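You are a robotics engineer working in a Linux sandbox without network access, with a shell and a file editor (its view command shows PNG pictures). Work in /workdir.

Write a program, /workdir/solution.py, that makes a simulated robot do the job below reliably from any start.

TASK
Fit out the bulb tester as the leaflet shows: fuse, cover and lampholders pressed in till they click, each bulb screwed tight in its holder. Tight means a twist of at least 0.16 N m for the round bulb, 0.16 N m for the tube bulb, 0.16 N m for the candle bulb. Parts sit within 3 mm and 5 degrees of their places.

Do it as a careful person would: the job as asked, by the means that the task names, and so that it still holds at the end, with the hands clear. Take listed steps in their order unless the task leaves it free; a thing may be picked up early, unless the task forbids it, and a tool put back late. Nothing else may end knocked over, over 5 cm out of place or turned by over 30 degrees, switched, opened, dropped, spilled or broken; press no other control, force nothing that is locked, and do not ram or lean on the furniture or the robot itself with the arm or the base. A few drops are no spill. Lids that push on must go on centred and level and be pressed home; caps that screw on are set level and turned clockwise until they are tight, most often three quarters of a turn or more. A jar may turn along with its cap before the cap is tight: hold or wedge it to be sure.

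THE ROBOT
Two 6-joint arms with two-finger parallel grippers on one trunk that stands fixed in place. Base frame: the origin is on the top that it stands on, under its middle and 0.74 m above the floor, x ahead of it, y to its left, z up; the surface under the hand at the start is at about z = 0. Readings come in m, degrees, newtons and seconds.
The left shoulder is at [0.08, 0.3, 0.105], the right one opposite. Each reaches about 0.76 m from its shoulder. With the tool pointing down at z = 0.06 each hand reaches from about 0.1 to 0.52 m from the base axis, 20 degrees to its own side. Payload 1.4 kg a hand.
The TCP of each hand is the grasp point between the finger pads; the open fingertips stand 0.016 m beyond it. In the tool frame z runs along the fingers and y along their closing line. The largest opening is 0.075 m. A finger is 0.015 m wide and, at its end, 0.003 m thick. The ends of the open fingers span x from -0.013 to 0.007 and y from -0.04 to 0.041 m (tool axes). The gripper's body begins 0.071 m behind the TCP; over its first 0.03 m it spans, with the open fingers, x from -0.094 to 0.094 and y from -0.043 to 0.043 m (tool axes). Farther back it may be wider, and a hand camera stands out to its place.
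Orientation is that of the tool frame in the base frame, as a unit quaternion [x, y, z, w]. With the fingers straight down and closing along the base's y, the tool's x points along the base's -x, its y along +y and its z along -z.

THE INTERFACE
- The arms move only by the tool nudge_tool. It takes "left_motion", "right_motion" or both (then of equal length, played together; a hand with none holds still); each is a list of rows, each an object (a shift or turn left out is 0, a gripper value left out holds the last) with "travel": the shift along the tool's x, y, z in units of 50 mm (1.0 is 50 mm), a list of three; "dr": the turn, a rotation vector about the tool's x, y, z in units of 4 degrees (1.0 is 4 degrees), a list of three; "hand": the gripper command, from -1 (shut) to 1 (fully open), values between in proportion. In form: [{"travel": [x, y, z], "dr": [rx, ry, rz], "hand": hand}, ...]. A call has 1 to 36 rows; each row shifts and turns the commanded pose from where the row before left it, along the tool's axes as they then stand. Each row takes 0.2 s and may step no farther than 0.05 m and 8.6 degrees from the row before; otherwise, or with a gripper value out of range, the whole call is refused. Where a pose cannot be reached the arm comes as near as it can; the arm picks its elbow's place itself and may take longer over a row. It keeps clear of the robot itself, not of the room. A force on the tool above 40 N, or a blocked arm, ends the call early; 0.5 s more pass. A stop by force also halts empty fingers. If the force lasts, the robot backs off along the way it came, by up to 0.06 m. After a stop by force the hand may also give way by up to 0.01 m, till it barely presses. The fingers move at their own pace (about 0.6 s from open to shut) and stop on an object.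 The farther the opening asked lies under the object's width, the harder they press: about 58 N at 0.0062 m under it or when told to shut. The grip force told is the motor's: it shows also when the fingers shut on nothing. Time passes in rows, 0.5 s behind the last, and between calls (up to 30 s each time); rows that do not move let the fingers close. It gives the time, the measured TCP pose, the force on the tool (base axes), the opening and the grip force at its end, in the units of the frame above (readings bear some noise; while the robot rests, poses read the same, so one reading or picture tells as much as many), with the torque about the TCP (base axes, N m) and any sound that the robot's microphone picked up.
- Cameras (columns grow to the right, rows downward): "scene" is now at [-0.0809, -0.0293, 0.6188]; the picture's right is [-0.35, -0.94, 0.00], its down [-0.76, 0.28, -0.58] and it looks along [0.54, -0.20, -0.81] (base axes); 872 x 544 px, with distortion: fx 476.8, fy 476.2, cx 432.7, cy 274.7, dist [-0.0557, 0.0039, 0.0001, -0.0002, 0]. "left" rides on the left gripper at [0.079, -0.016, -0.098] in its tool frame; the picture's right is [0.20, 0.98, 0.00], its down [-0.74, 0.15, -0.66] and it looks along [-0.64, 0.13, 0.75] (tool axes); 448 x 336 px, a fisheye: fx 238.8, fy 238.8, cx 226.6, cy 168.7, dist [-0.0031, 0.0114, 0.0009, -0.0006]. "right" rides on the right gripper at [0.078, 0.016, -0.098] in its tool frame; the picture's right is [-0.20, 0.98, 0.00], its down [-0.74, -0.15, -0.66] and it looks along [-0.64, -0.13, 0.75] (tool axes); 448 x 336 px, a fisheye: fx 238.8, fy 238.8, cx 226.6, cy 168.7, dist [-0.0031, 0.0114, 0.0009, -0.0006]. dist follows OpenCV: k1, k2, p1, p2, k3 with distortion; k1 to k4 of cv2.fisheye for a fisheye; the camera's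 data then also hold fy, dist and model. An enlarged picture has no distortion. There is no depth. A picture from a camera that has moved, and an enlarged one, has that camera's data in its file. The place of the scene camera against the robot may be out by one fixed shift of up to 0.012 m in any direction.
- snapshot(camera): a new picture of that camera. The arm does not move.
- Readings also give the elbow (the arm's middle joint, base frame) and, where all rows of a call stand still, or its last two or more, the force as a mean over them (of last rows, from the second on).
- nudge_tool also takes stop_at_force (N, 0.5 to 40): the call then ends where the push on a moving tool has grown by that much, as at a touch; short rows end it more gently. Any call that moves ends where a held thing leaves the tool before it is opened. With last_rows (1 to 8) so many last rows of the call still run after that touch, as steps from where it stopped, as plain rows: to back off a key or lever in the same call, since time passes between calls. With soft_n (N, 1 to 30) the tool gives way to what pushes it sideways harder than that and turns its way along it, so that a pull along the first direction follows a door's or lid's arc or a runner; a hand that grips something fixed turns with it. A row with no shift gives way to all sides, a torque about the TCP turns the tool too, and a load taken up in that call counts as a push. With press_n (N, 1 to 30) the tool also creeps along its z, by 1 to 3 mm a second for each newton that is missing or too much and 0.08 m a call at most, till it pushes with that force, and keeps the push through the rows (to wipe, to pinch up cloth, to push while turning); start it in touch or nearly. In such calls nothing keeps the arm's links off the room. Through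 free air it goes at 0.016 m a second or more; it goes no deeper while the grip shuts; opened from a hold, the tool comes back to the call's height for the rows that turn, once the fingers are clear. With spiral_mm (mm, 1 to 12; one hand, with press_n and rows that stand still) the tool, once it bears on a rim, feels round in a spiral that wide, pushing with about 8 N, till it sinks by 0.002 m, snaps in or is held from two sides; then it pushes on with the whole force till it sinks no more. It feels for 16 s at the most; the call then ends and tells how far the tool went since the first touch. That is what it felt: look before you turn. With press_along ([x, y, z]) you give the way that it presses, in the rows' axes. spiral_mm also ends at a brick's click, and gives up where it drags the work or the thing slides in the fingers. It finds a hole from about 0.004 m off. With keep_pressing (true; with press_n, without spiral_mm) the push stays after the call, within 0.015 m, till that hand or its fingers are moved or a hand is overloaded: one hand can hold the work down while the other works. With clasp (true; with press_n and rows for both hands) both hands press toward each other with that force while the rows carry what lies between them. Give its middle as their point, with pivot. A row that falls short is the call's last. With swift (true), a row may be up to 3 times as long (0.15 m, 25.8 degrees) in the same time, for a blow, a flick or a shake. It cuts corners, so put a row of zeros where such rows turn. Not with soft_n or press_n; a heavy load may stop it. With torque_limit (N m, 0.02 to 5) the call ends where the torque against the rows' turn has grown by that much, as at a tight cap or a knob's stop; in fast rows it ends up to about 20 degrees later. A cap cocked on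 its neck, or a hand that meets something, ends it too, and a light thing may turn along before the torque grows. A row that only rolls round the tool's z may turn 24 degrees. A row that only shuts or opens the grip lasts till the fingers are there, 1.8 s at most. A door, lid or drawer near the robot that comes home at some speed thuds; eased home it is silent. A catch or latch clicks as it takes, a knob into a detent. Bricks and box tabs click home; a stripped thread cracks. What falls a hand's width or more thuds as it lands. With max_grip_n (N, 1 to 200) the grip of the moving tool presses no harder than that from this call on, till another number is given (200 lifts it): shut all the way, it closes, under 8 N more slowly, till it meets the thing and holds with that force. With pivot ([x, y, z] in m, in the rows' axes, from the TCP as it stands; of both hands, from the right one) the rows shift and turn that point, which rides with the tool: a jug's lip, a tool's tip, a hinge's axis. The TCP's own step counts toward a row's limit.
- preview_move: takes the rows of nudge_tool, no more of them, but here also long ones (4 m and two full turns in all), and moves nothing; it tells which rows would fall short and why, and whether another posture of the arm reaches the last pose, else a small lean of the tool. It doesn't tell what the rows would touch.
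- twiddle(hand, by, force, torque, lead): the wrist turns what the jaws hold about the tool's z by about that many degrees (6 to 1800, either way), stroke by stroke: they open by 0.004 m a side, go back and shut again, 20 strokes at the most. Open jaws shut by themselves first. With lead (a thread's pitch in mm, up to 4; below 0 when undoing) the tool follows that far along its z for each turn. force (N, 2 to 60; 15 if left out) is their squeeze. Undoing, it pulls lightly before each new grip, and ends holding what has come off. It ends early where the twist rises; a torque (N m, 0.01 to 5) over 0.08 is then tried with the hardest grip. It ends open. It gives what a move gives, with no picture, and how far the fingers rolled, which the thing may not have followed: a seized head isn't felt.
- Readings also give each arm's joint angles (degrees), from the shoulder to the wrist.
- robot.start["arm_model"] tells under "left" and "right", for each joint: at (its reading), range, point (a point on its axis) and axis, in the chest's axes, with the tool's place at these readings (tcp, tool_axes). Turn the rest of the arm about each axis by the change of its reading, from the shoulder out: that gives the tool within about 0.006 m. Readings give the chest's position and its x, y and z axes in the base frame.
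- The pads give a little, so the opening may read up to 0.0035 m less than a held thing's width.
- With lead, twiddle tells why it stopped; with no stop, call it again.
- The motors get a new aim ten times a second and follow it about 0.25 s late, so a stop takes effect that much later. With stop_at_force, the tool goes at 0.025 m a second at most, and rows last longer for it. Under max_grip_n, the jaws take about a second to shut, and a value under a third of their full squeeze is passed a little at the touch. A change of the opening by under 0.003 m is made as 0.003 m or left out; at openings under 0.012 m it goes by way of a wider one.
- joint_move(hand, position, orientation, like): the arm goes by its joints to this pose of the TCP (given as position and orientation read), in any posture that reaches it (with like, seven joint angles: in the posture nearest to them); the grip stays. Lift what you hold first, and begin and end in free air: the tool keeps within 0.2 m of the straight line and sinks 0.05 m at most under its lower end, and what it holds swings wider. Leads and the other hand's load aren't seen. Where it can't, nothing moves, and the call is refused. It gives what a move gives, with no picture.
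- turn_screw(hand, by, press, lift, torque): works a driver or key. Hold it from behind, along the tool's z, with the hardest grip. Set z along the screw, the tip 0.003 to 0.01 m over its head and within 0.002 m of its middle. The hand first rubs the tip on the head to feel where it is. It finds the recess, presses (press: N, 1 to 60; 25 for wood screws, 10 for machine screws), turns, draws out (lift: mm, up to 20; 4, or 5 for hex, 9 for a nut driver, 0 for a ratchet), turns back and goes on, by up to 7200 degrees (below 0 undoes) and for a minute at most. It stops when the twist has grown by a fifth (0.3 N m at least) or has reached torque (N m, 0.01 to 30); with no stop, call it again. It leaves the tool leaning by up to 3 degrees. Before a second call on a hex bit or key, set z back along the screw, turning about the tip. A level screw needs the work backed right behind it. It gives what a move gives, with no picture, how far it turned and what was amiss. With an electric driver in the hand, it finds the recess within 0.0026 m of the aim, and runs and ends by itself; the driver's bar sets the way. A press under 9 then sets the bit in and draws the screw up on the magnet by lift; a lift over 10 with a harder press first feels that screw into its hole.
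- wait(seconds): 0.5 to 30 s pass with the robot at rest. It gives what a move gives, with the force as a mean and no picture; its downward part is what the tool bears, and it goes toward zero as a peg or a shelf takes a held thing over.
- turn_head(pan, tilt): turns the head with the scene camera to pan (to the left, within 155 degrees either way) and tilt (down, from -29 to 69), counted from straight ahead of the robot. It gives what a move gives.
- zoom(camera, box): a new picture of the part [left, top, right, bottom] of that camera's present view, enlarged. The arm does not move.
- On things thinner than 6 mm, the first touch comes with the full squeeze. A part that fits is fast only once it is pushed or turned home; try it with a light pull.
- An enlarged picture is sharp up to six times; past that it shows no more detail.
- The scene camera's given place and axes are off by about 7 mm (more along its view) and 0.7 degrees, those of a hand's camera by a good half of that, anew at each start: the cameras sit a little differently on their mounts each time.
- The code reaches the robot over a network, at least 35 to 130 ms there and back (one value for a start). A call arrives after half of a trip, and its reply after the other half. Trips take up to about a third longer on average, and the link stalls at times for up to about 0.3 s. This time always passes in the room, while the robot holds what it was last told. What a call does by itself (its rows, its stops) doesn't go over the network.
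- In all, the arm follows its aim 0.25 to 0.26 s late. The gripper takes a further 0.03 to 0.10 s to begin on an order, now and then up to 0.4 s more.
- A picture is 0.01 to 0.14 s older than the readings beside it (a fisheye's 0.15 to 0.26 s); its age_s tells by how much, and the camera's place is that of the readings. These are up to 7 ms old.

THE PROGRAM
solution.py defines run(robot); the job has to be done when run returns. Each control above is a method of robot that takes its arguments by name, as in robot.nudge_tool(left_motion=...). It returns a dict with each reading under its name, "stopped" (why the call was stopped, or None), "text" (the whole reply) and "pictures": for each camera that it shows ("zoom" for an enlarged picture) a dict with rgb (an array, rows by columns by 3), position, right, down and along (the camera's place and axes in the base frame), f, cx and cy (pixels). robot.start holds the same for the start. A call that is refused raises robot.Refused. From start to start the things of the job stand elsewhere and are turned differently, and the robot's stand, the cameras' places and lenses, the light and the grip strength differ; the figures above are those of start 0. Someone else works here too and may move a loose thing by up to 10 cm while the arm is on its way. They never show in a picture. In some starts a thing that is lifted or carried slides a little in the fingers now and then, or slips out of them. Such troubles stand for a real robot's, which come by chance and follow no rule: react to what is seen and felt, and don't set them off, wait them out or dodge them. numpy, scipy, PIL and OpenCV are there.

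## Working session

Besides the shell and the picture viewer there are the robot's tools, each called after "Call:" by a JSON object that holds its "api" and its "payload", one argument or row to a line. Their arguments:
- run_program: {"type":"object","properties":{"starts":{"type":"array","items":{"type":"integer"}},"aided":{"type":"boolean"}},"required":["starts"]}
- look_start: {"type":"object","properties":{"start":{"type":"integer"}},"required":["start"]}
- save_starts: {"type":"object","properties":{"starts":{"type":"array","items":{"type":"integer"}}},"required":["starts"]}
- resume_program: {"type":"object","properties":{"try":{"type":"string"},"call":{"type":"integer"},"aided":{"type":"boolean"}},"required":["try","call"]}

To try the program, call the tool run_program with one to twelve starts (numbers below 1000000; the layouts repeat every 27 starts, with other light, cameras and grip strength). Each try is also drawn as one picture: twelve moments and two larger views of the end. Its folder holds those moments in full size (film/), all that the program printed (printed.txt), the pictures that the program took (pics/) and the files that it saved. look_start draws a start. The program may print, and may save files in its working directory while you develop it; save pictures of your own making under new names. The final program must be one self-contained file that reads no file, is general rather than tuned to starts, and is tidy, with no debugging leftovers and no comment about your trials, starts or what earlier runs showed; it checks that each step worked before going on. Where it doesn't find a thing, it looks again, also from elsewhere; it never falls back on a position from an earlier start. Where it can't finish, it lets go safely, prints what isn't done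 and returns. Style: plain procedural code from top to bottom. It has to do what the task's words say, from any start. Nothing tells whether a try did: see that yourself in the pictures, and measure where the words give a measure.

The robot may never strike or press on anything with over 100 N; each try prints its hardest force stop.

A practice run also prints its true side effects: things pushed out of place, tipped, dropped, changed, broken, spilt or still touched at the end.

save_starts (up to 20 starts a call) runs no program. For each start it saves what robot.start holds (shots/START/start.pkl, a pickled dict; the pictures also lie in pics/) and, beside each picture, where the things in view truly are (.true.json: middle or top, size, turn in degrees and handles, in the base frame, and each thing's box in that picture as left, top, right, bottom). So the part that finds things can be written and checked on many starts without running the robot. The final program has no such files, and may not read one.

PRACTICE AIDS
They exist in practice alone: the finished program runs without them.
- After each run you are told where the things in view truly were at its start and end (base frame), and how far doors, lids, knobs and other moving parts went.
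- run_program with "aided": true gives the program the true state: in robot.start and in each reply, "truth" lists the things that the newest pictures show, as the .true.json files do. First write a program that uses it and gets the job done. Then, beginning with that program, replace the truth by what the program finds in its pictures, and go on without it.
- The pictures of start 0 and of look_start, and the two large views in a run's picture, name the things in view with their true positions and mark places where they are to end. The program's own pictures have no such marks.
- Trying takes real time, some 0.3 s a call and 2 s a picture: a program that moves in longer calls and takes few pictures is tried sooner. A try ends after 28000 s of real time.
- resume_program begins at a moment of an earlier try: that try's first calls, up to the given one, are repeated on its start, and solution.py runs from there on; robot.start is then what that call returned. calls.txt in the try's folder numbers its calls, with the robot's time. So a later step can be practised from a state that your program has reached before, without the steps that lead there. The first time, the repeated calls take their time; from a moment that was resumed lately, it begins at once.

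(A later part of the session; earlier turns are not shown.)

```bash
cd /workdir; cat src/g_handling.py
```

```text
# ---------------------------------------------------------------- taking and carrying a part

def nearest_twin(part, T, like):
    options = T @ part.twins
    return options[norm(gap(like, options)[:, 3:], axis=1).argmin()]


def held_pose(w):
    return w.arm.tool @ inv(w.grip)


def lookout(w, grip):
    """The posture a little short of a grip, raised where the hand camera would look too flatly along the bench."""
    too_low = max(grip[Z, 3] + 0.085 - (grip @ BACK @ w.arm.told_mount)[Z, 3], 0)
    options = posture_for(shift(np.outer([1, 0.7, 0.4, 0], too_low * UP)) @ grip @ BACK, w.arm.foot)
    options = options[joint_room(w.arm, options) > 0]
    room = room_along(w, options)
    return options[room >= min(room[-1], 0.015)][0]


def reach_for(w, part):
    """Brings the open hand before the part and checks that it and its neighbours are still where they were."""
    for _ in range(4):
        known, move = w.things[part.name], plan_move(w, part)
        w.tried.append(move.take)
        if w.arm.opening > move.opening + 0.002:
            set_jaws(w, move.opening)
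        go(w, lookout(w, move.take))
        set_jaws(w, move.opening)
        others_moved = check_things(w)
        seen = inspect(w, "hand", part.name, known)
        if seen is None:
            w.things.pop(part.name, None)
            raise Setback("the %s is not where it was" % part.name)
        seen = w.things[part.name] = nearest_twin(part, seen, known)
        change = gap(known, seen, MODELS[part.name]["middle"])
        note("hand sees", part.name, change[:3] * 1000, np.degrees(change[3:]))  #D
        if not others_moved and norm(change[:3]) < 0.006 and norm(change[3:]) < rad(8):
            move.take = seen @ inv(known) @ move.take
            return move
        w.tried.pop()
    raise Setback("the %s does not keep still" % part.name)


def take(w, part):
    move = reach_for(w, part)
    if norm(gap(w.arm.tool, move.take @ BACK)[:3]) > 0.015:
        slide(w, move.take @ BACK)
    for short, within in ((0.024, 0.0018), (0.011, 0.0012), (0, 0.0012)):
        settle(w, move.take @ shift(-short * UP), within)
    if gap(np.eye(4), inv(w.arm.tool) @ move.take)[Z] > 0.0035:
        raise Setback("the fingers do not get round the " + part.name)
    set_jaws(w, 0, max_grip_n=part.squeeze)
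    if abs(w.arm.opening + 0.001 - move.width) > 0.005:
        raise Setback("the grip on the %s missed" % part.name)
    centred = w.arm.tool @ shift((inv(w.arm.tool) @ move.take)[:3, 3] * [0, 1, 0])
    w.held, w.grip = part.name, inv(w.things.pop(part.name)) @ centred
    return move


def measure_grip(w, pictures):
    """Fits how the held part sits in the fingers. Gives how far it has slid, or infinity if it can't be made out."""
    model, freedom = MODELS[w.held], np.r_[mm([1.5, 0.5, 1.5]), rad([2, 4, 2])]
    views = [(dict(p, pose=inv(p["tool"]) @ p["pose"], screens=[(m, inv(p["tool"]) @ T) for m, T in p["screens"]]),
              model) for p in pictures]
    best = edge_fit(views, inv(w.grip), freedom)
    for slip in rad([0, 0, 0, -10, 10, -20, 20, -35, 35, -50, 50, -70, 70]):
        if slip and best["share"] > 0.85:
            break
        T = shift(PADS) @ spin(Y, slip) @ shift(-PADS) @ inv(w.grip)
        if slip:
            T = edge_search(views, T, 2.5 * freedom)
        fit = edge_fit(views, edge_search(views, T, freedom), freedom)
        if fit["share"] > best["share"] + 0.01 + abs(slip) / 10 and fit["count"] > 0.7 * best["count"]:
            best = fit
    if best["share"] < 0.6 or best["count"] < 25:
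        note("HELD PART NOT SEEN")  #D
        return np.inf
    for p, m in views: edge_terms(p, m, best["pose"], 1); shown(p, "held %.2f %d" % (best["share"], best["count"]))  #D
    d = gap(inv(w.grip), best["pose"], carry(w.grip, PADS)); note("held", best["share"], best["count"], d[:3] * 1000, np.degrees(d[3:]))  #D
    change, w.grip = norm(gap(inv(w.grip), best["pose"])[:3]), inv(best["pose"])
    return change


def lower_onto(w, T):
    """Lowers the held part with a few newtons at most, steering it over the pose T."""
    arm, goal, stuck = w.arm, T @ w.grip, 0
    while stuck < 2:
        height = gap(goal, arm.tool)[Z]
        strain = strain_of(arm)
        step = np.clip(strain + gap(arm.tool, raised(goal, height - 0.0045))[:3], -0.01, 0.01) - strain
        slide(w, shift(arm.tool[:3, 3] + step - goal[:3, 3]) @ goal)
        stuck += strain[Z] < -0.003 and height - gap(goal, arm.tool)[Z] < 0.001 or height < -0.01
        note("   lower", gap(goal, arm.tool)[:3] * 1000, "strain", (strain + step) * 1000, "F", np.array(w.reply["right_force"]))  #D


def let_go(w, opening):
    relax(w)
    w.things[w.held], w.held = held_pose(w), None
    away = w.arm.tool @ BACK
    set_jaws(w, opening)
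    slide(w, raised(away, 0.003))


def leave_at(w, T, opening):
    name = w.held
    lower_onto(w, T)
    let_go(w, opening)
    w.things[name] = T


def set_down(w, part, planned=None):
    """Sets the held part down in the planned pose if it can, else where that is handiest."""
    opening, rests = w.arm.opening + 0.012, free_rests(w, part, held_pose(w), 60)
    if planned is not None:
        rests[0] = planned
    costs, tools = (item[:, 0] for item in grip_options(w, part, rests, w.grip[None], np.array([opening])))
    costs += [0 if at_rest(part.name, T) else 3 for T in rests]
    best = 0 if planned is not None and costs[0] < NEVER else costs.argmin()
    if costs[best] >= NEVER:
        raise Setback("no place to set the %s down" % part.name)
    go(w, posture_for(raised(tools[best], 0.022), w.arm.foot))
    slide(w, raised(tools[best], 0.006))
    leave_at(w, tools[best] @ inv(w.grip), opening)


def bring(w, part):
    """Takes the part and holds it over its place; on the way it is set down and gripped anew as often as needed."""
    for _ in range(5):
        move = take(w, part)
        slide(w, raised(move.take, 0.025), rest=2)
        if np.isinf(measure_grip(w, [look(w, "hand", around(part.name, held_pose(w), 0.012))])):
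            leave_at(w, move.take @ inv(w.grip), move.opening)
            continue
        set_trim(w, np.eye(4))
        costs, tools = grip_options(w, part, goal_pose(w, part)[None], w.grip[None], np.array([move.opening]))
        if move.rest is None and costs[0, 0] < NEVER:
            w.tried.append(tools[0, 0])
            go(w, posture_for(raised(tools[0, 0], part.entry + 0.015), w.arm.foot))
            return tools[0, 0] @ inv(w.grip)
        set_down(w, part, move.rest)
    raise Setback("no grip brings the %s to its place" % part.name)


# ---------------------------------------------------------------- setting a part in and pressing it home

def trim_arm(w, picture, name):
    """Takes out what is left of the arm's error in this posture, by where a fixed thing appears to the hand.

    Gives how large that error was, or infinity where the thing could not be made out.
    """
    views, T, fit = [(picture, MODELS[name])], w.things[name], dict(share=-1)
    for size in (1, 2, 4, 4):
        guess = edge_search(views, T, spread(size, size, 0.3, 0.3)) if size > 1 else T
        wider = edge_fit(views, edge_search(views, guess, spread(1, 1, 0.2, 0.2)), spread(1.2, 1.2, 0.3, 0.3))
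        if wider["share"] > fit["share"] + 0.04:
            fit = wider
        if fit["share"] > 0.9:
            break
    edge_terms(picture, MODELS[name], fit["pose"], 1); shown(picture, "trim %.2f %d" % (fit["share"], fit["count"]))  #D
    d = gap(w.arm.tool, T @ inv(fit["pose"]) @ w.arm.tool); note("trim", fit["share"], fit["count"], d[:3] * 1000, np.degrees(d[3:]))  #D
    if fit["share"] < 0.6 or fit["count"] < 35:
        return np.inf
    change = T @ inv(fit["pose"])
    set_trim(w, change @ w.arm.trim)
    picture.update(pose=change @ picture["pose"], tool=change @ picture["tool"])
    return norm(gap(w.arm.tool, change @ w.arm.tool)[:3])


def line_up(w, part, goal):
    """Holds the part straight over its place, as both cameras see it."""
    error = np.inf
    for height in part.entry + mm([11, 8, 14]):
        settle(w, raised(goal, height) @ w.grip, 0.0025)
        close = look(w, "hand", np.vstack([around(part.name, held_pose(w), 0.015), around(part.name, goal, 0.03)]))
        error = min(error, trim_arm(w, close, part.mate))
        slip = measure_grip(w, [close, look(w, "scene", around(part.name, held_pose(w), 0.01))])
        if slip < 0.002 and error < 0.003:
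            break
    if np.isinf(error + slip):
        raise Setback("can't see the %s over its place" % part.name)
    settle(w, raised(goal, part.entry + 0.005) @ w.grip, 0.0008)


def bends_for(arm, forces):
    """How far the aim of each soft joint must lie past it for the pads to exert these forces."""
    levers = gap(arm.tool, tool_pose(arm.q + 1e-6 * np.eye(6), arm.foot), PADS)[:, :3] / 1e-6
    return forces @ levers.T / STIFFNESS


def push(w, forces):
    """Exerts these forces one after the other, and then none."""
    aims = np.vstack([w.arm.aim, w.arm.read + bends_for(w.arm, forces), w.arm.read])
    nudge(w, np.vstack([np.linspace(a, b, int(np.abs(b - a).sum() / rad(5)) + 2)[1:] for a, b in zip(aims, aims[1:])]))


def wiggle(w):
    a = np.linspace(0, 4 * np.pi, 24)
    push(w, np.c_[3.5 * np.sin(a / 4) * np.cos(a), 3.5 * np.sin(a / 4) * np.sin(a), 0 * a - 4])


def press_home(w):
    """Presses the held part down, harder each time, till it clicks or the arm can't press harder in this posture."""
    arm = w.arm
    for force in (12, 20, 28, 35):
        bends = bends_for(arm, -force * UP)
        free = joint_room(arm, arm.q + bends) > 0 and own_room(arm, arm.q[None] + bends, arm.opening)[0] > 0
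        if "snap" not in w.heard and free and np.abs(bends).max() < rad(20):
            push(w, np.outer([0.3, 0.6, 1, 1, 1, 1, 0.5], -force * UP))
            note("press", force, w.heard, w.arm.tool[2, 3] * 1000)  #D
    return "snap" in w.heard


def set_in(w, part):
    """Brings the part and lowers it into its place. All but a bulb are pressed as well."""
    goal = bring(w, part)
    for _ in range(3):
        line_up(w, part, goal)
        lower_onto(w, goal)
        if gap(goal, held_pose(w))[Z] > max(part.seat + 0.0015, 0.003):
            wiggle(w)
            note("WIGGLED", gap(goal, held_pose(w))[:3] * 1000)  #D
        if part.mate == "tester":
            press_home(w)
        note("set in", part.name, gap(goal, held_pose(w))[:3] * 1000)  #D
        if "snap" in w.heard or gap(goal, held_pose(w))[Z] < min(part.seat + 0.003, part.entry - 0.0015):
            let_go(w, w.arm.opening + 0.012)
            return
        slide(w, raised(goal, part.entry + 0.015) @ w.grip)
    raise Setback("the %s does not go in" % part.name)


def in_place(w, part, T):
    """Whether the part in this pose stands in its place, home or not."""
    goal, slack = goal_pose(w, part), part.seat if part.mate == "tester" else part.entry - 0.003
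    miss = gap(goal, nearest_twin(part, T, goal))
    return norm(miss[:2]) < 0.003 + slack / 5 and -0.004 < miss[Z] < 0.003 + slack and norm(miss[3:5]) < rad(12)


def click_in(w, part):
    if not in_place(w, part, w.things[part.name]):
        w.heard = ""
        set_in(w, part)
    if "snap" not in w.heard:
        move = take(w, part)
        if not press_home(w):
            raise Setback("the %s does not click" % part.name)
        let_go(w, move.opening)


# ---------------------------------------------------------------- screwing a bulb in

def plan_stroke(w, part, opening):
    """The longest clockwise sweep of tool poses about the bulb's axis; the hand leans only where that gains much."""
    loose, best = raised(goal_pose(w, part), part.seat), []
    for tilt in (0, -10, 10, -20, 20, -30, 30):
        tools = loose @ spin(Z, -rad(np.arange(0, 720, 5))) @ grip_at([0, 0, part.waist], tilt, 11)
        q = posture_for(tools, w.arm.foot)
        free = joint_room(w.arm, q) > rad(2.5)
        if free.any():
            free[free] = clearance(w, q[free], opening, skip=[part.name]).min(1) > 0.008
            sweep = max(np.split(tools, np.flatnonzero(~free)), key=len)[1:]
            best = sweep if len(sweep) > 1.15 * len(best) else best
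    if len(best) < 8:
        raise Setback("no room to turn the " + part.name)
    note("stroke", 5 * len(best), np.degrees(np.arccos(-best[0][2, 2])))  #D
    return best


def plan_way_in(w, sweep, opening):
    """A pose of the sweep at which the open fingers can come round the bulb, and the pose to come from."""
    ways = shift(mm([[0, 0, -55], [0, 0, -40], [-30, 0, -35], [-38, 0, -15], [-42, 0, 0],
                     [-30, 0, -55], [0, 0, -70]]))
    stations = (sweep[:, None] @ ways).reshape(-1, 4, 4)
    q = posture_for(stations, w.arm.foot)
    room = np.minimum(joint_room(w.arm, q) - rad(2), rad(4)) / 4
    room[room > 0] = np.minimum(room[room > 0], clearance(w, q[room > 0], opening).min(1))
    best = (room - 2e-5 * np.arange(len(room))).argmax()
    note("way in", best // len(ways), best % len(ways), room[best] * 1000)  #D
    return best // len(ways), stations[best]


def swing(w, sweep, index):
    """Turns the open hand about the bulb to that pose of the sweep."""
    now = norm(gap(w.arm.tool, sweep)[:, 3:], axis=1).argmin()
    if now != index:
        travel(w, posture_for(sweep[np.linspace(now, index, abs(now - index) + 1).astype(int)], w.arm.foot), 0.2)
    settle(w, sweep[index], 0.0012)


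def twist(w):
    return w.reply[w.arm.side + "_wrist_torque"][Z]


def tighten(w, part):
    """Turns on in small steps. Tells whether the twist rose to well over what is asked, friction allowed for."""
    axis, twists = shift(goal_pose(w, part)[:3, 3]), []
    for _ in range(14):
        T = axis @ spin(Z, -rad(2.5)) @ inv(axis) @ w.arm.tool
        if joint_room(w.arm, posture_for(T, w.arm.foot) + w.arm.aim - w.arm.read) < 0:
            break
        slide(w, T, rest=2)
        twists.append(twist(w))
        if min(twists[-2:]) > 2.5 * TIGHT and len(twists) > 1 or len(twists) > 3 and max(twists) < TIGHT:
            break
    note("twists", np.array(twists))  #D
    return len(twists) > 1 and min(twists[-2:]) > 2.5 * TIGHT


def look_at_bulb(w, part):
    """Measures with both cameras how high the bulb stands over its seat."""
    T, freedom = w.things.pop(part.name), spread(1.5, 3, 3, 1)
    close = look(w, "hand", np.vstack([around(part.mate, w.things[part.mate], 0.06), around(part.name, T, 0.01)]))
    close["screens"].append((MODELS[part.name], T))
    trim_arm(w, close, "tester")
    views = [(picture, MODELS[part.name]) for picture in (close, look(w, "scene", around(part.name, T, 0.015)))]
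    fit = max((edge_fit(views, edge_search(views, T, freedom), freedom) for _ in range(3)), key=lambda f: f["share"])
    for p, m in views: edge_terms(p, m, fit["pose"], 1); shown(p, "bulb %.2f %d" % (fit["share"], fit["count"]))  #D
    note("bulb at", gap(goal_pose(w, part), fit["pose"])[:3] * 1000, np.degrees(np.arccos(fit["pose"][2, 2])), fit["share"], fit["count"])  #D
    if fit["share"] < 0.65 or fit["count"] < 40 or not in_place(w, part, fit["pose"]):
        raise Setback("the %s is not in its holder" % part.name)
    w.things[part.name] = fit["pose"]
    return gap(goal_pose(w, part), fit["pose"])[Z]


def screw_in(w, part):
    if not in_place(w, part, w.things[part.name]):
        set_in(w, part)
    opening = part.widths[0] + 0.016
    sweep = plan_stroke(w, part, opening)
    index, station = plan_way_in(w, sweep, opening)
    set_jaws(w, opening)
    go(w, posture_for(station, w.arm.foot), rest=3)
    height = np.clip(look_at_bulb(w, part), 0, part.seat)
    settle(w, sweep[index], 0.002)
    tight, turned = False, 0
    while not tight and turned < 1800:
        stroke = raised(sweep, height - part.seat)
        swing(w, stroke, 0)
        set_jaws(w, 0, max_grip_n=part.squeeze)
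        start = w.arm.tool
        nudge(w, aims_along(w.arm, posture_for(raised(stroke, -0.005), w.arm.foot), 0.18, 0), torque_limit=0.22)
        tight = bool(w.reply["stopped"]) and tighten(w, part)
        turned += 5 * max(norm(gap(w.arm.tool, sweep)[:, 3:], axis=1).argmin(), 12)
        height = max(height + min(gap(start, w.arm.tool)[Z], 0), 0)
        note("screw", turned, height * 1000, tight, [(t["centre"][2], t["yaw"], t["tilt"]) for t in w.reply.get("truth") or [] if t["name"] == part.name])  #D
        relax(w)
        set_jaws(w, opening)
    swing(w, raised(sweep, height - part.seat), index)
    settle(w, station, 0.004)
    w.things[part.name] = raised(goal_pose(w, part), height)
    if look_at_bulb(w, part) > 0.004 or not tight:
        raise Setback("the %s does not screw home" % part.name)
```

```bash
cd /workdir; cat src/c_arm.py src/f_grips.py src/h_main.py
```

```text
# ---------------------------------------------------------------- the arms' geometry

FEET = {"right": shift([0.06, -0.3, 0.105]), "left": shift([0.06, 0.3, 0.105])}
LINKS = mm([[0, 0, 0], [20, 0, 0], [0, 0, 263.8], [-59.8, 0, 245.15], [0, 0, 73.7], [0, 0, 0], [44, 0, 166.15]])
AXES = (Z, Y, Y, Y, X, Z)
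STIFFNESS = np.array([80, 80, 80, 10, 10, 10])
LOWEST, HIGHEST = rad([-147, -87, 22, -87, -87, -116]), rad([147, 117, 174, 87, 87, 116])
ELBOW, STRETCHED = 2, rad(18)
OFFSETS, SAGS, FOOT, MOUNT, LENS = (slice(i, i + 6) for i in range(0, 30, 6))
LIKELY_ERRORS = np.r_[rad([0.5, 1, 1, 4, 4, 4]), rad([0.1, 0.15, 0.15, 0.8, 0.8, 0.8]), spread(12, 3, 1, 1.5),
                      spread(5, 5, 1, 1), 0.01, 0.006, 0.006]
ARM_BALLS = {
    1: mm([[0, 0, 0, 52], [0, 0, 50, 42], [0, 0, 90, 38], [0, 0, 130, 38], [0, 0, 175, 48], [0, 0, 220, 56],
           [0, 0, 264, 56]]),
    2: mm([[-35, 0, 25, 48]] + [[-60, 0, z, 38] for z in (60, 100, 140, 180, 215)]),
    3: mm([[0, 0, 0, 46], [-35, 0, 35, 36], [-48, 0, 74, 36], [-75, 0, 74, 36], [0, 0, 60, 40]]),
}
HAND_BALLS = mm([[-44, 0, z, 34] for z in (-160, -135, -110)] + [[-80, 0, -98, 22], [87, 17, -107, 20]]
                + [[x, 10, -112, 10] for x in (0, 20, 40, 60)]
                + [[x, y, -72, 15] for x in (-83, -57, -31, -5) for y in (-34, -11, 11, 34)])
FINGER_BALLS = mm([[3.5, 1.5, 14, 2], [-5.5, 1.5, 14, 2], [3, 2.5, 7, 3], [-10, 2.5, 7, 3], [3, 3, -1, 3.5],
                   [-7, 3, -1, 3.5], [-17, 3, -1, 3.5], [2, 4, -10, 4.5], [-11, 4, -10, 4.5], [-24, 4, -10, 4.5],
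                   [0, 7, -21, 6.5], [-15, 7, -21, 6.5], [-30, 7, -21, 6.5], [-2, 10, -34, 9], [-22, 10, -34, 9],
                   [-42, 10, -35, 9]] + [[x, 14, -54, 12] for x in (-4, -29, -54, -80)])
FINGER_SECTIONS = mm([[[x, y, z] for x in (back, 6) for y in (0, thickness)]
                      for z, back, thickness in ((16, -7, 3), (-12, -30, 7.5), (-28, -43, 14), (-50, -88, 24))])


def link_frames(q, foot):
    """The frames of the six links and of the tool, for one posture or many."""
    frames = [foot]
    for i, axis in enumerate(AXES):
        frames.append(frames[-1] @ shift(LINKS[i]) @ spin(axis, q[..., i]))
    return frames[1:] + [frames[-1] @ shift(LINKS[6])]


def tool_pose(q, foot):
    return link_frames(q, foot)[-1]


def posture_for(T, foot):
    """Joint angles that give a tool pose. Where that is out of reach, the elbow is past its range."""
    T = inv(foot) @ T @ shift(-LINKS[6])
    swing = np.arctan2(T[..., Y, 3], T[..., X, 3])
    T = spin(Z, -swing) @ T
    pitch = np.arctan2(T[..., X, Z], T[..., Z, Z]) % (2 * np.pi)
    out = T[..., X, 3] - LINKS[1, X] - LINKS[4, Z] * np.sin(pitch)
    up = T[..., Z, 3] - LINKS[4, Z] * np.cos(pitch)
    upper, fore = norm(LINKS[2]), norm(LINKS[3])
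    cosine = np.clip((out ** 2 + up ** 2 - upper ** 2 - fore ** 2) / (2 * upper * fore), -1, 1)
    bend = np.arccos(cosine)
    shoulder = np.arctan2(out, up) - np.arctan2(fore * np.sin(bend), upper + fore * cosine)
    elbow = bend + np.arctan2(-LINKS[3, X], LINKS[3, Z])
    return np.stack([swing, shoulder, elbow, pitch - shoulder - elbow, -np.arcsin(np.clip(T[..., Y, Z], -1, 1)),
                     np.arctan2(T[..., Y, X], T[..., Y, Y])], -1)


def joint_loads(q):
    """Roughly the torque that the arm's own weight puts on each joint."""
    frames = link_frames(q, np.eye(4))
    centres = [carry(frames[i], mm([p]))[..., 0, :] for i, p in
               ((1, [0, 0, 132]), (2, [-30, 0, 122]), (3, [0, 0, 37]), (4, [0, 0, 20]), (5, [10, 0, 90]))]
    weights = 9.8 * np.array([1.4, 1.0, 0.45, 0.35, 0.6])
    loads = []
    for i, axis in enumerate(AXES):
        moment = sum(np.cross(centres[k] - frames[i][..., :3, 3], -UP * weights[k]) for k in range(max(i - 1, 0), 5))
        loads.append((moment * frames[i][..., :3, axis]).sum(-1))
    return np.stack(loads, -1)


def hand_balls(opening):
    finger = FINGER_BALLS + [0, opening / 2, 0, 0]
    return np.vstack([HAND_BALLS, finger, finger * [1, -1, 1, 1]])


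def arm_balls(q, foot, opening):
    """Middles and radii of balls that cover the arm, from the shoulder to the fingers."""
    frames = link_frames(q, foot)
    groups = {**ARM_BALLS, 6: hand_balls(opening)}
    return (np.concatenate([carry(frames[i], balls[:, :3]) for i, balls in groups.items()], -2),
            np.concatenate([balls[:, 3] for balls in groups.values()]))


def ball_mask(picture, middles, radii):
    """The pixels that the balls cover."""
    mask = np.zeros(picture["rgb"].shape[:2], np.uint8)
    a = np.linspace(0, 2 * np.pi, 16, endpoint=False)[:, None]
    for middle, radius in zip(carry(inv(picture["pose"]), middles), radii):
        if middle[Z] > 2 * radius:
            u = unit(np.cross(middle, [0, 1, 0]))
            rim = middle + radius * (u * np.cos(a) + unit(np.cross(middle, u)) * np.sin(a))
            cv2.fillConvexPoly(mask, project(picture, rim).astype(np.int32), 1)
    return mask


def finger_mask(picture, tool, opening):
    mask = np.zeros(picture["rgb"].shape[:2], np.uint8)
    for side in (1, -1):
        uv = pixels(picture, carry(tool, (FINGER_SECTIONS + [0, opening / 2, 0]) * [1, side, 1]))
        for pair in zip(uv, uv[1:]):
            cv2.fillConvexPoly(mask, cv2.convexHull(np.vstack(pair).round().astype(np.int32)), 1)
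    return cv2.dilate(mask, np.ones((5, 5)))


def read_pose(reply, side):
    T = shift(reply[side + "_position"])
    T[:3, :3] = Rotation.from_quat(reply[side + "_orientation"]).as_matrix()
    return T


def true_posture(errors, q):
    """The joint angles that the links really have when the motors read q: each has an offset and sags."""
    return q + errors[OFFSETS] + errors[SAGS] * joint_loads(q)


def motor_posture(errors, q):
    read = q
    for _ in range(3):
        read = read + q - true_posture(errors, read)
    return read


def true_foot(arm, errors):
    return arm.trim @ nudged(FEET[arm.side], errors[FOOT])


def true_mount(arm, errors):
    return nudged(arm.told_mount, errors[MOUNT])


def true_tool(arm, errors, read):
    return tool_pose(true_posture(errors, posture_for(read, FEET[arm.side])), true_foot(arm, errors))


# ---------------------------------------------------------------- the parts, their places and their grips

def grip_at(point, tilt, inset, turn=0):
    """The tool's pose in a part's frame that has the point between the pads, inset mm from their ends."""
    on_pad = mm([min(6 - inset, -2.5), 0, 16 - inset])
    return shift(mm(point)) @ spin(Z, rad(turn)) @ spin(Y, rad(180 + tilt)) @ shift(-on_pad)


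def part(name, place, twins, grips, **facts):
    """twins: the turns that leave the part as it is; grips: (tool pose, width, cost of using it at the place)."""
    pad = mm([[x, side, z] for z in range(-28, 17, 4) for x in np.linspace(0.82 * z - 20, 6, 8) for side in (1, -1)])
    grips = [(G, width / 1000, cost) for G, width, cost in grips
             if distance(MODELS[name], carry(G, pad * [1.15, width / 2, 1.1])).min() > -0.0003]
    poses, widths, costs = map(np.array, zip(*grips))
    return SimpleNamespace(name=name, place=place, twins=twins, grips=poses, widths=widths, costs=costs, **facts)


def turns(count):
    return spin(Z, np.linspace(0, 2 * np.pi, count, endpoint=False))


def both_ways(*tilts):
    return sorted({sign * tilt for tilt in tilts for sign in (1, -1)})


def fuse_part():
    grips = [(grip_at([0, 0, 0], 90 + tilt, 4 - abs(tilt) / 10), 10.1, abs(tilt) / 5) for tilt in both_ways(0, 6)]
    return part("cartridge fuse", shift(mm([120, 0, 45.7])) @ spin(Y, rad(90)),
                np.concatenate([turns(24), spin(X, np.pi) @ turns(24)]), grips, steady=1, entry=0.007,
                seat=0, squeeze=45, mate="tester")


def cover_part():
    grips = [(grip_at([x, 0, 18], tilt, 11, turn), width, abs(tilt) / 30 + abs(x) / 5 + turn / 200)
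             for tilt in both_ways(0, 15, 30, 40, 50, 90)
             for x, turn, width in ((0, 0, 34), (18, 0, 34), (-18, 0, 34), (0, 90, 58))]
    return part("fuse cover", shift(mm([120, 0, 30])), turns(2), grips, steady=3, entry=0.021, seat=0, squeeze=45,
                mate="tester")


def holder_part(name, x):
    width, side = 2000 * MODELS[name]["profile"][0, 1], 2000 * MODELS[name]["boxes"][0][1, X]
    grips = [(grip_at([0, 0, height], tilt, inset, turn), width, abs(tilt) / 60 + 2 / inset)
             for tilt in both_ways(0, 15, 30, 40, 46, 52, 58, 65, 75, 90, 115, 135, 160)
             for turn in range(0, 90, 15) for height, inset in ((30, 12), (34, 8))]
    grips += [(grip_at([0, 0, 6], tilt, 11), side, NEVER) for tilt in both_ways(125, 140)]
    return part(name, shift(mm([x, 0, 22])), turns(4), grips, steady=2, entry=0.008, seat=0.006, squeeze=45,
                mate="tester")


def bulb_part(name, holder, waist, seat):
    """A grip in which the glass hides the screw base from the hand camera is of no use at the holder."""
    width = 2000 * MODELS[name]["profile"][:, 1].max()
    grips = [(grip_at([0, 0, waist], tilt, inset), width, abs(tilt) / 100 + 4 / inset + NEVER * (0 < tilt < 80))
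             for tilt in both_ways(0, 20, 35, 50, 60, 70, 80, 90, 105, 120, 135, 160) for inset in (8, 11)]
    return part(name, holder.place @ shift(mm([0, 0, 27])), turns(24), grips, steady=1, entry=0.017, seat=seat / 1000,
                squeeze=32, mate=holder.name, waist=waist)


NEVER = 99.0
TIGHT = 0.16
HOLDERS = [holder_part("white lampholder", -125), holder_part("black lampholder", -40),
           holder_part("brown lampholder", 40)]
BULBS = [bulb_part("round bulb", HOLDERS[0], 56, 10), bulb_part("tube bulb", HOLDERS[1], 62, 8),
         bulb_part("candle bulb", HOLDERS[2], 58, 7)]
PARTS = [fuse_part(), cover_part()] + HOLDERS + BULBS
BACK = shift([0, 0, -0.04])
PADS = mm([-3, 0, 8])


def access_cost(w, part, tools, opening, touching=NEVER):
    """How tight it is for the open hand to come to each pose and leave it upward. Poses tried before cost more."""
    stations = np.stack([tools, tools @ shift(BACK[:3, 3] / 2), tools @ BACK, shift(0.025 * UP) @ tools], -3)
    q = posture_for(stations, w.arm.foot)
    joints, balls = joint_room(w.arm, q).min(-1), hand_balls(opening)
    ok = joints > 0
    ok[ok] = (carry(tools[ok], balls[:, :3])[..., Z] - balls[:, 3]).min(1) > -0.006
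    costs = np.full(ok.shape, NEVER)
    if ok.any():
        body, fingers = clearance(w, q[ok].reshape(-1, 6), opening, skip=[part.name]).reshape(-1, 4, 2).min(1).T
        costs[ok] = np.minimum(2 * np.exp(-body / 0.008) + 2 * np.exp(-fingers / 0.002) + np.exp(-joints[ok] / rad(5))
                               + 2 * np.abs(tools[ok][:, Z, Y]) + 0.1 * norm(q[ok][:, 0, 4:], axis=1), NEVER)
        costs[ok] += touching * ((body < 0.001) | (fingers < 0))
        for T in w.tried:
            costs[ok] += 1.5 * np.exp(-norm(gap(T, tools[ok]) / spread(25, 25, 25, 25), axis=1) ** 2)
    return costs


def grip_options(w, part, poses, grips, openings):
    """For each pose of the part and each grip: the cost of taking or leaving it so, and the tool's pose."""
    tools = poses[:, None, None] @ part.twins @ grips[:, None]
    costs = np.zeros(tools.shape[:3])
    for opening in set(openings):
        costs[:, openings == opening] = access_cost(w, part, tools[:, openings == opening], opening)
    best = costs.argmin(2)
    return costs.min(2), tools[(*np.indices(best.shape), best)]


def pinch(model, grips):
    """Centres each grip on what lies between its pads. Gives the grips, their widths and how unsure they are."""
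    x, y, z = np.moveaxis(carry(inv(grips).astype(np.float32), model["cloud"]), -1, 0)
    inset, sides = np.minimum(np.minimum(0.006 - x, 0.016 - z), (x + 0.02 - 0.82 * z) / 1.3), np.array([y, -y])
    outer, inner, deep = (np.where(inset > depth, sides, -0.05 - 9 * depth).max(2) for depth in (-0.002, 0.004, 0.007))
    touched = (inset > -0.002) & (sides > outer[..., None] - 0.0004)
    touch = np.stack([(x * touched).sum(2), (z * touched).sum(2)], -1) / (touched.sum(2)[..., None] + 1e-6)
    widths = np.maximum(outer.sum(0), 0.005)
    slope, shallow = (outer - inner).max(0) / 0.006, np.minimum((outer - deep).max(0) / 0.003, 1)
    skew = norm(touch[0] - touch[1], axis=1) / widths
    lever = norm(carry(inv(grips), model["middle"][None])[:, 0, ::2] - touch[0], axis=1)
    unsure = 10 * slope + shallow + 8 * skew + 30 * lever + NEVER * ((widths > 0.064) | (z.min(1) < -0.05))
    return grips @ shift(np.outer(outer[0] - outer[1], [0, 0.5, 0])), widths, unsure


def awkward_grip(w, part):
    """Searches for any grip that can take a part which lies far off or close to something: (grip, width, opening)."""
    model, T, count = MODELS[part.name], w.things[part.name], 20000
    core = carry(T, model["middle"] + rng.choice(model["skin"] - model["middle"], count) * [0.3, 0.3, 0.8])
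    tools = (shift(core) @ spin(Z, rng.uniform(-np.pi, np.pi, count)) @ spin(Y, np.pi - rng.uniform(0, 1.2, count))
             @ spin(Z, rng.uniform(-np.pi, np.pi, count)) @ shift(mm([1, 0, -11])))
    tools = tools[joint_room(w.arm, posture_for(tools, w.arm.foot)) > rad(1)][:1000]
    if not len(tools):
        return None
    spare = np.full(len(tools), 0.008)
    for size in np.geomspace(1, 0.15, 12):
        grips, widths, costs = pinch(model, inv(T) @ tools)
        tools, openings = T @ grips, np.round((widths + spare) / 0.002) * 0.002
        costs += 8 * np.exp((widths - openings) / 0.003)
        for opening in set(openings):
            costs[openings == opening] += access_cost(w, part, tools[openings == opening], opening, 2)
        order = np.argsort(costs)[:25]
        parents, steps = rng.choice(order, 200), rng.normal(size=(200, 6)) * spread(2, 2, 7, 7) * size
        tools = np.concatenate([tools[order], nudged(tools[parents], steps, mm([0, 0, 11]))])
        spare = np.clip(np.r_[spare[order], rng.normal(spare[parents], 0.0015)], 0.004, 0.012)
    best = order[0]
    note("awkward", part.name, costs[best], pinch(model, grips[[best]])[2], widths[best] * 1000, "at", carry(grips[best], mm([0, 0, 11])) * 1000, "y up", tools[0][2, 1])  #D
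    return grips[best], widths[best], openings[best]


def goal_pose(w, part):
    return w.things["tester"] @ part.place


def free_rests(w, part, T, count):
    """Poses in which the part could be set down on a clear patch of the bench: steady ones, or tilted as in T."""
    model = MODELS[part.name]
    places = w.bench[norm(w.bench - FEET["right"][:3, 3], axis=1) < 0.55]
    places = places[room_at(w, places + 0.02 * UP, model["reach"], [part.name]) > 0.02]
    as_it_is = shift(-np.r_[carry(T, model["middle"])[:2], carry(T, model["skin"])[:, Z].min() - 0.001]) @ T
    rests = rng.choice(2 * model["rests"][:part.steady] + [as_it_is], count)
    return shift(rng.choice(places, count)) @ spin(Z, rng.uniform(0, 2 * np.pi, count)) @ rests


def plan_move(w, part):
    """Chooses a grip and where to take the part with it: to its place, or else to where it can be gripped anew."""
    poses = np.array([w.things[part.name], goal_pose(w, part)])
    grips, widths, openings = part.grips, part.widths, part.widths + 0.012
    if grip_options(w, part, poses[:1], grips, openings)[0].min() > 3.5:
        extra = awkward_grip(w, part)
        if extra:
            grips, widths, openings = (np.array([*old, new]) for old, new in zip((grips, widths, openings), extra))
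    costs, tools = grip_options(w, part, poses, grips, openings)
    costs[1] += np.r_[part.costs, NEVER][:len(grips)]
    for good_enough in (4, 7, 9, 12, NEVER):
        onward = np.r_[NEVER, 0, np.full(len(poses) - 2, NEVER)]
        for _ in range(2):
            onward[2:] = 1.5 + (costs[2:] + (costs + onward[:, None]).min(0)).min(1)
        onward[2:][[not at_rest(part.name, T) for T in poses[2:]]] = 4
        total = costs[0] + costs + onward[:, None]
        stop, grip = np.unravel_index(total.argmin(), total.shape)
        if total.min() < good_enough:
            note("plan", part.name, "stop", stop, "cost", total.min(), costs[0, grip], costs[stop, grip], "tilts", np.degrees(np.arccos(-tools[[0, stop], grip, 2, 2])), np.sign(tools[[0, stop], grip, 2, 0]))  #D
            return SimpleNamespace(take=tools[0, grip], width=widths[grip], opening=openings[grip],
                                   rest=None if stop == 1 else poses[stop])
        if costs[0].min() >= NEVER:
            break
        more = free_rests(w, part, poses[0], 30)
        more_costs, more_tools = grip_options(w, part, more, grips, openings)
        poses, costs, tools = map(np.concatenate, ((poses, more), (costs, more_costs), (tools, more_tools)))
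    del w.things[part.name]
    raise Setback("no way to grip the " + part.name)




# ---------------------------------------------------------------- the job

def attempt(w, step, *arguments):
    """Does a step and tells whether it worked."""
    try:
        step(w, *arguments)
    except Exception as trouble:
        print("Setback:", trouble)
        import traceback; note("SETBACK", step.__name__, trouble if isinstance(trouble, Setback) else "CRASH " + traceback.format_exc())  #D
        return False
    return True


def put_away(w, part):
    """Leaves the held part in its place if it is there, else on the bench."""
    relax(w)
    if in_place(w, part, held_pose(w)):
        let_go(w, w.arm.opening + 0.012)
    else:
        attempt(w, slide, raised(w.arm.tool, 0.015))
        set_down(w, part)
        del w.things[part.name]


def back_off(w, part=None):
    """Gets the hand empty and clear after a setback."""
    for _ in range(3):
        if w.held:
            attempt(w, put_away, part)
    w.held = None
    relax(w)
    set_jaws(w, w.arm.opening + 0.012)
    if clearance(w, w.arm.q[None], w.arm.opening).min() < 0.03:
        if not attempt(w, slide, raised(w.arm.tool @ BACK, 0.003)):
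            slide(w, raised(w.arm.tool, 0.03))


def get_ready(w):
    first_look(w)
    go(w, OUT_OF_SIGHT)
    survey(w)
    compare(w)  #D
    gauge_arm(w)
    for name in SEARCH_ORDER:
        if name not in w.things:
            attempt(w, search_by_hand, name)
            compare(w)  #D


def locate(w, part):
    """Looks for a part in its place, on the bench, and at last with the hand camera."""
    go(w, OUT_OF_SIGHT)
    seen = inspect(w, "scene", part.name, raised(goal_pose(w, part), part.seat))
    if seen is not None:
        w.things[part.name] = seen
    survey(w)
    if part.name not in w.things:
        search_by_hand(w, part.name)
    compare(w)  #D
    if part.name not in w.things:
        raise Setback("can't find the " + part.name)


def fit_part(w, part):
    set_trim(w, np.eye(4))
    if part.name not in w.things:
        locate(w, part)
    if part.mate == "tester":
        click_in(w, part)
    else:
        screw_in(w, part)
    w.things[part.name] = goal_pose(w, part)
    w.done.append(part.name)
    w.tried, w.heard = [], ""
    note("DONE", part.name)  #D


def persevere(w, tries, step, *arguments):
    for _ in range(tries):
        save(w)  #D
        if attempt(w, step, *arguments):
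            return True
        attempt(w, back_off, *arguments)
    return False


def run(robot):
    w = new_world(robot)
    if persevere(w, 3, get_ready):
        for part in PARTS:
            if not persevere(w, 8, fit_part, part):
                break
    attempt(w, go, PARKED)
    left = [part.name for part in PARTS if part.name not in w.done]
    print("Not done: " + ", ".join(left) if left else "The tester is fitted out.")
```

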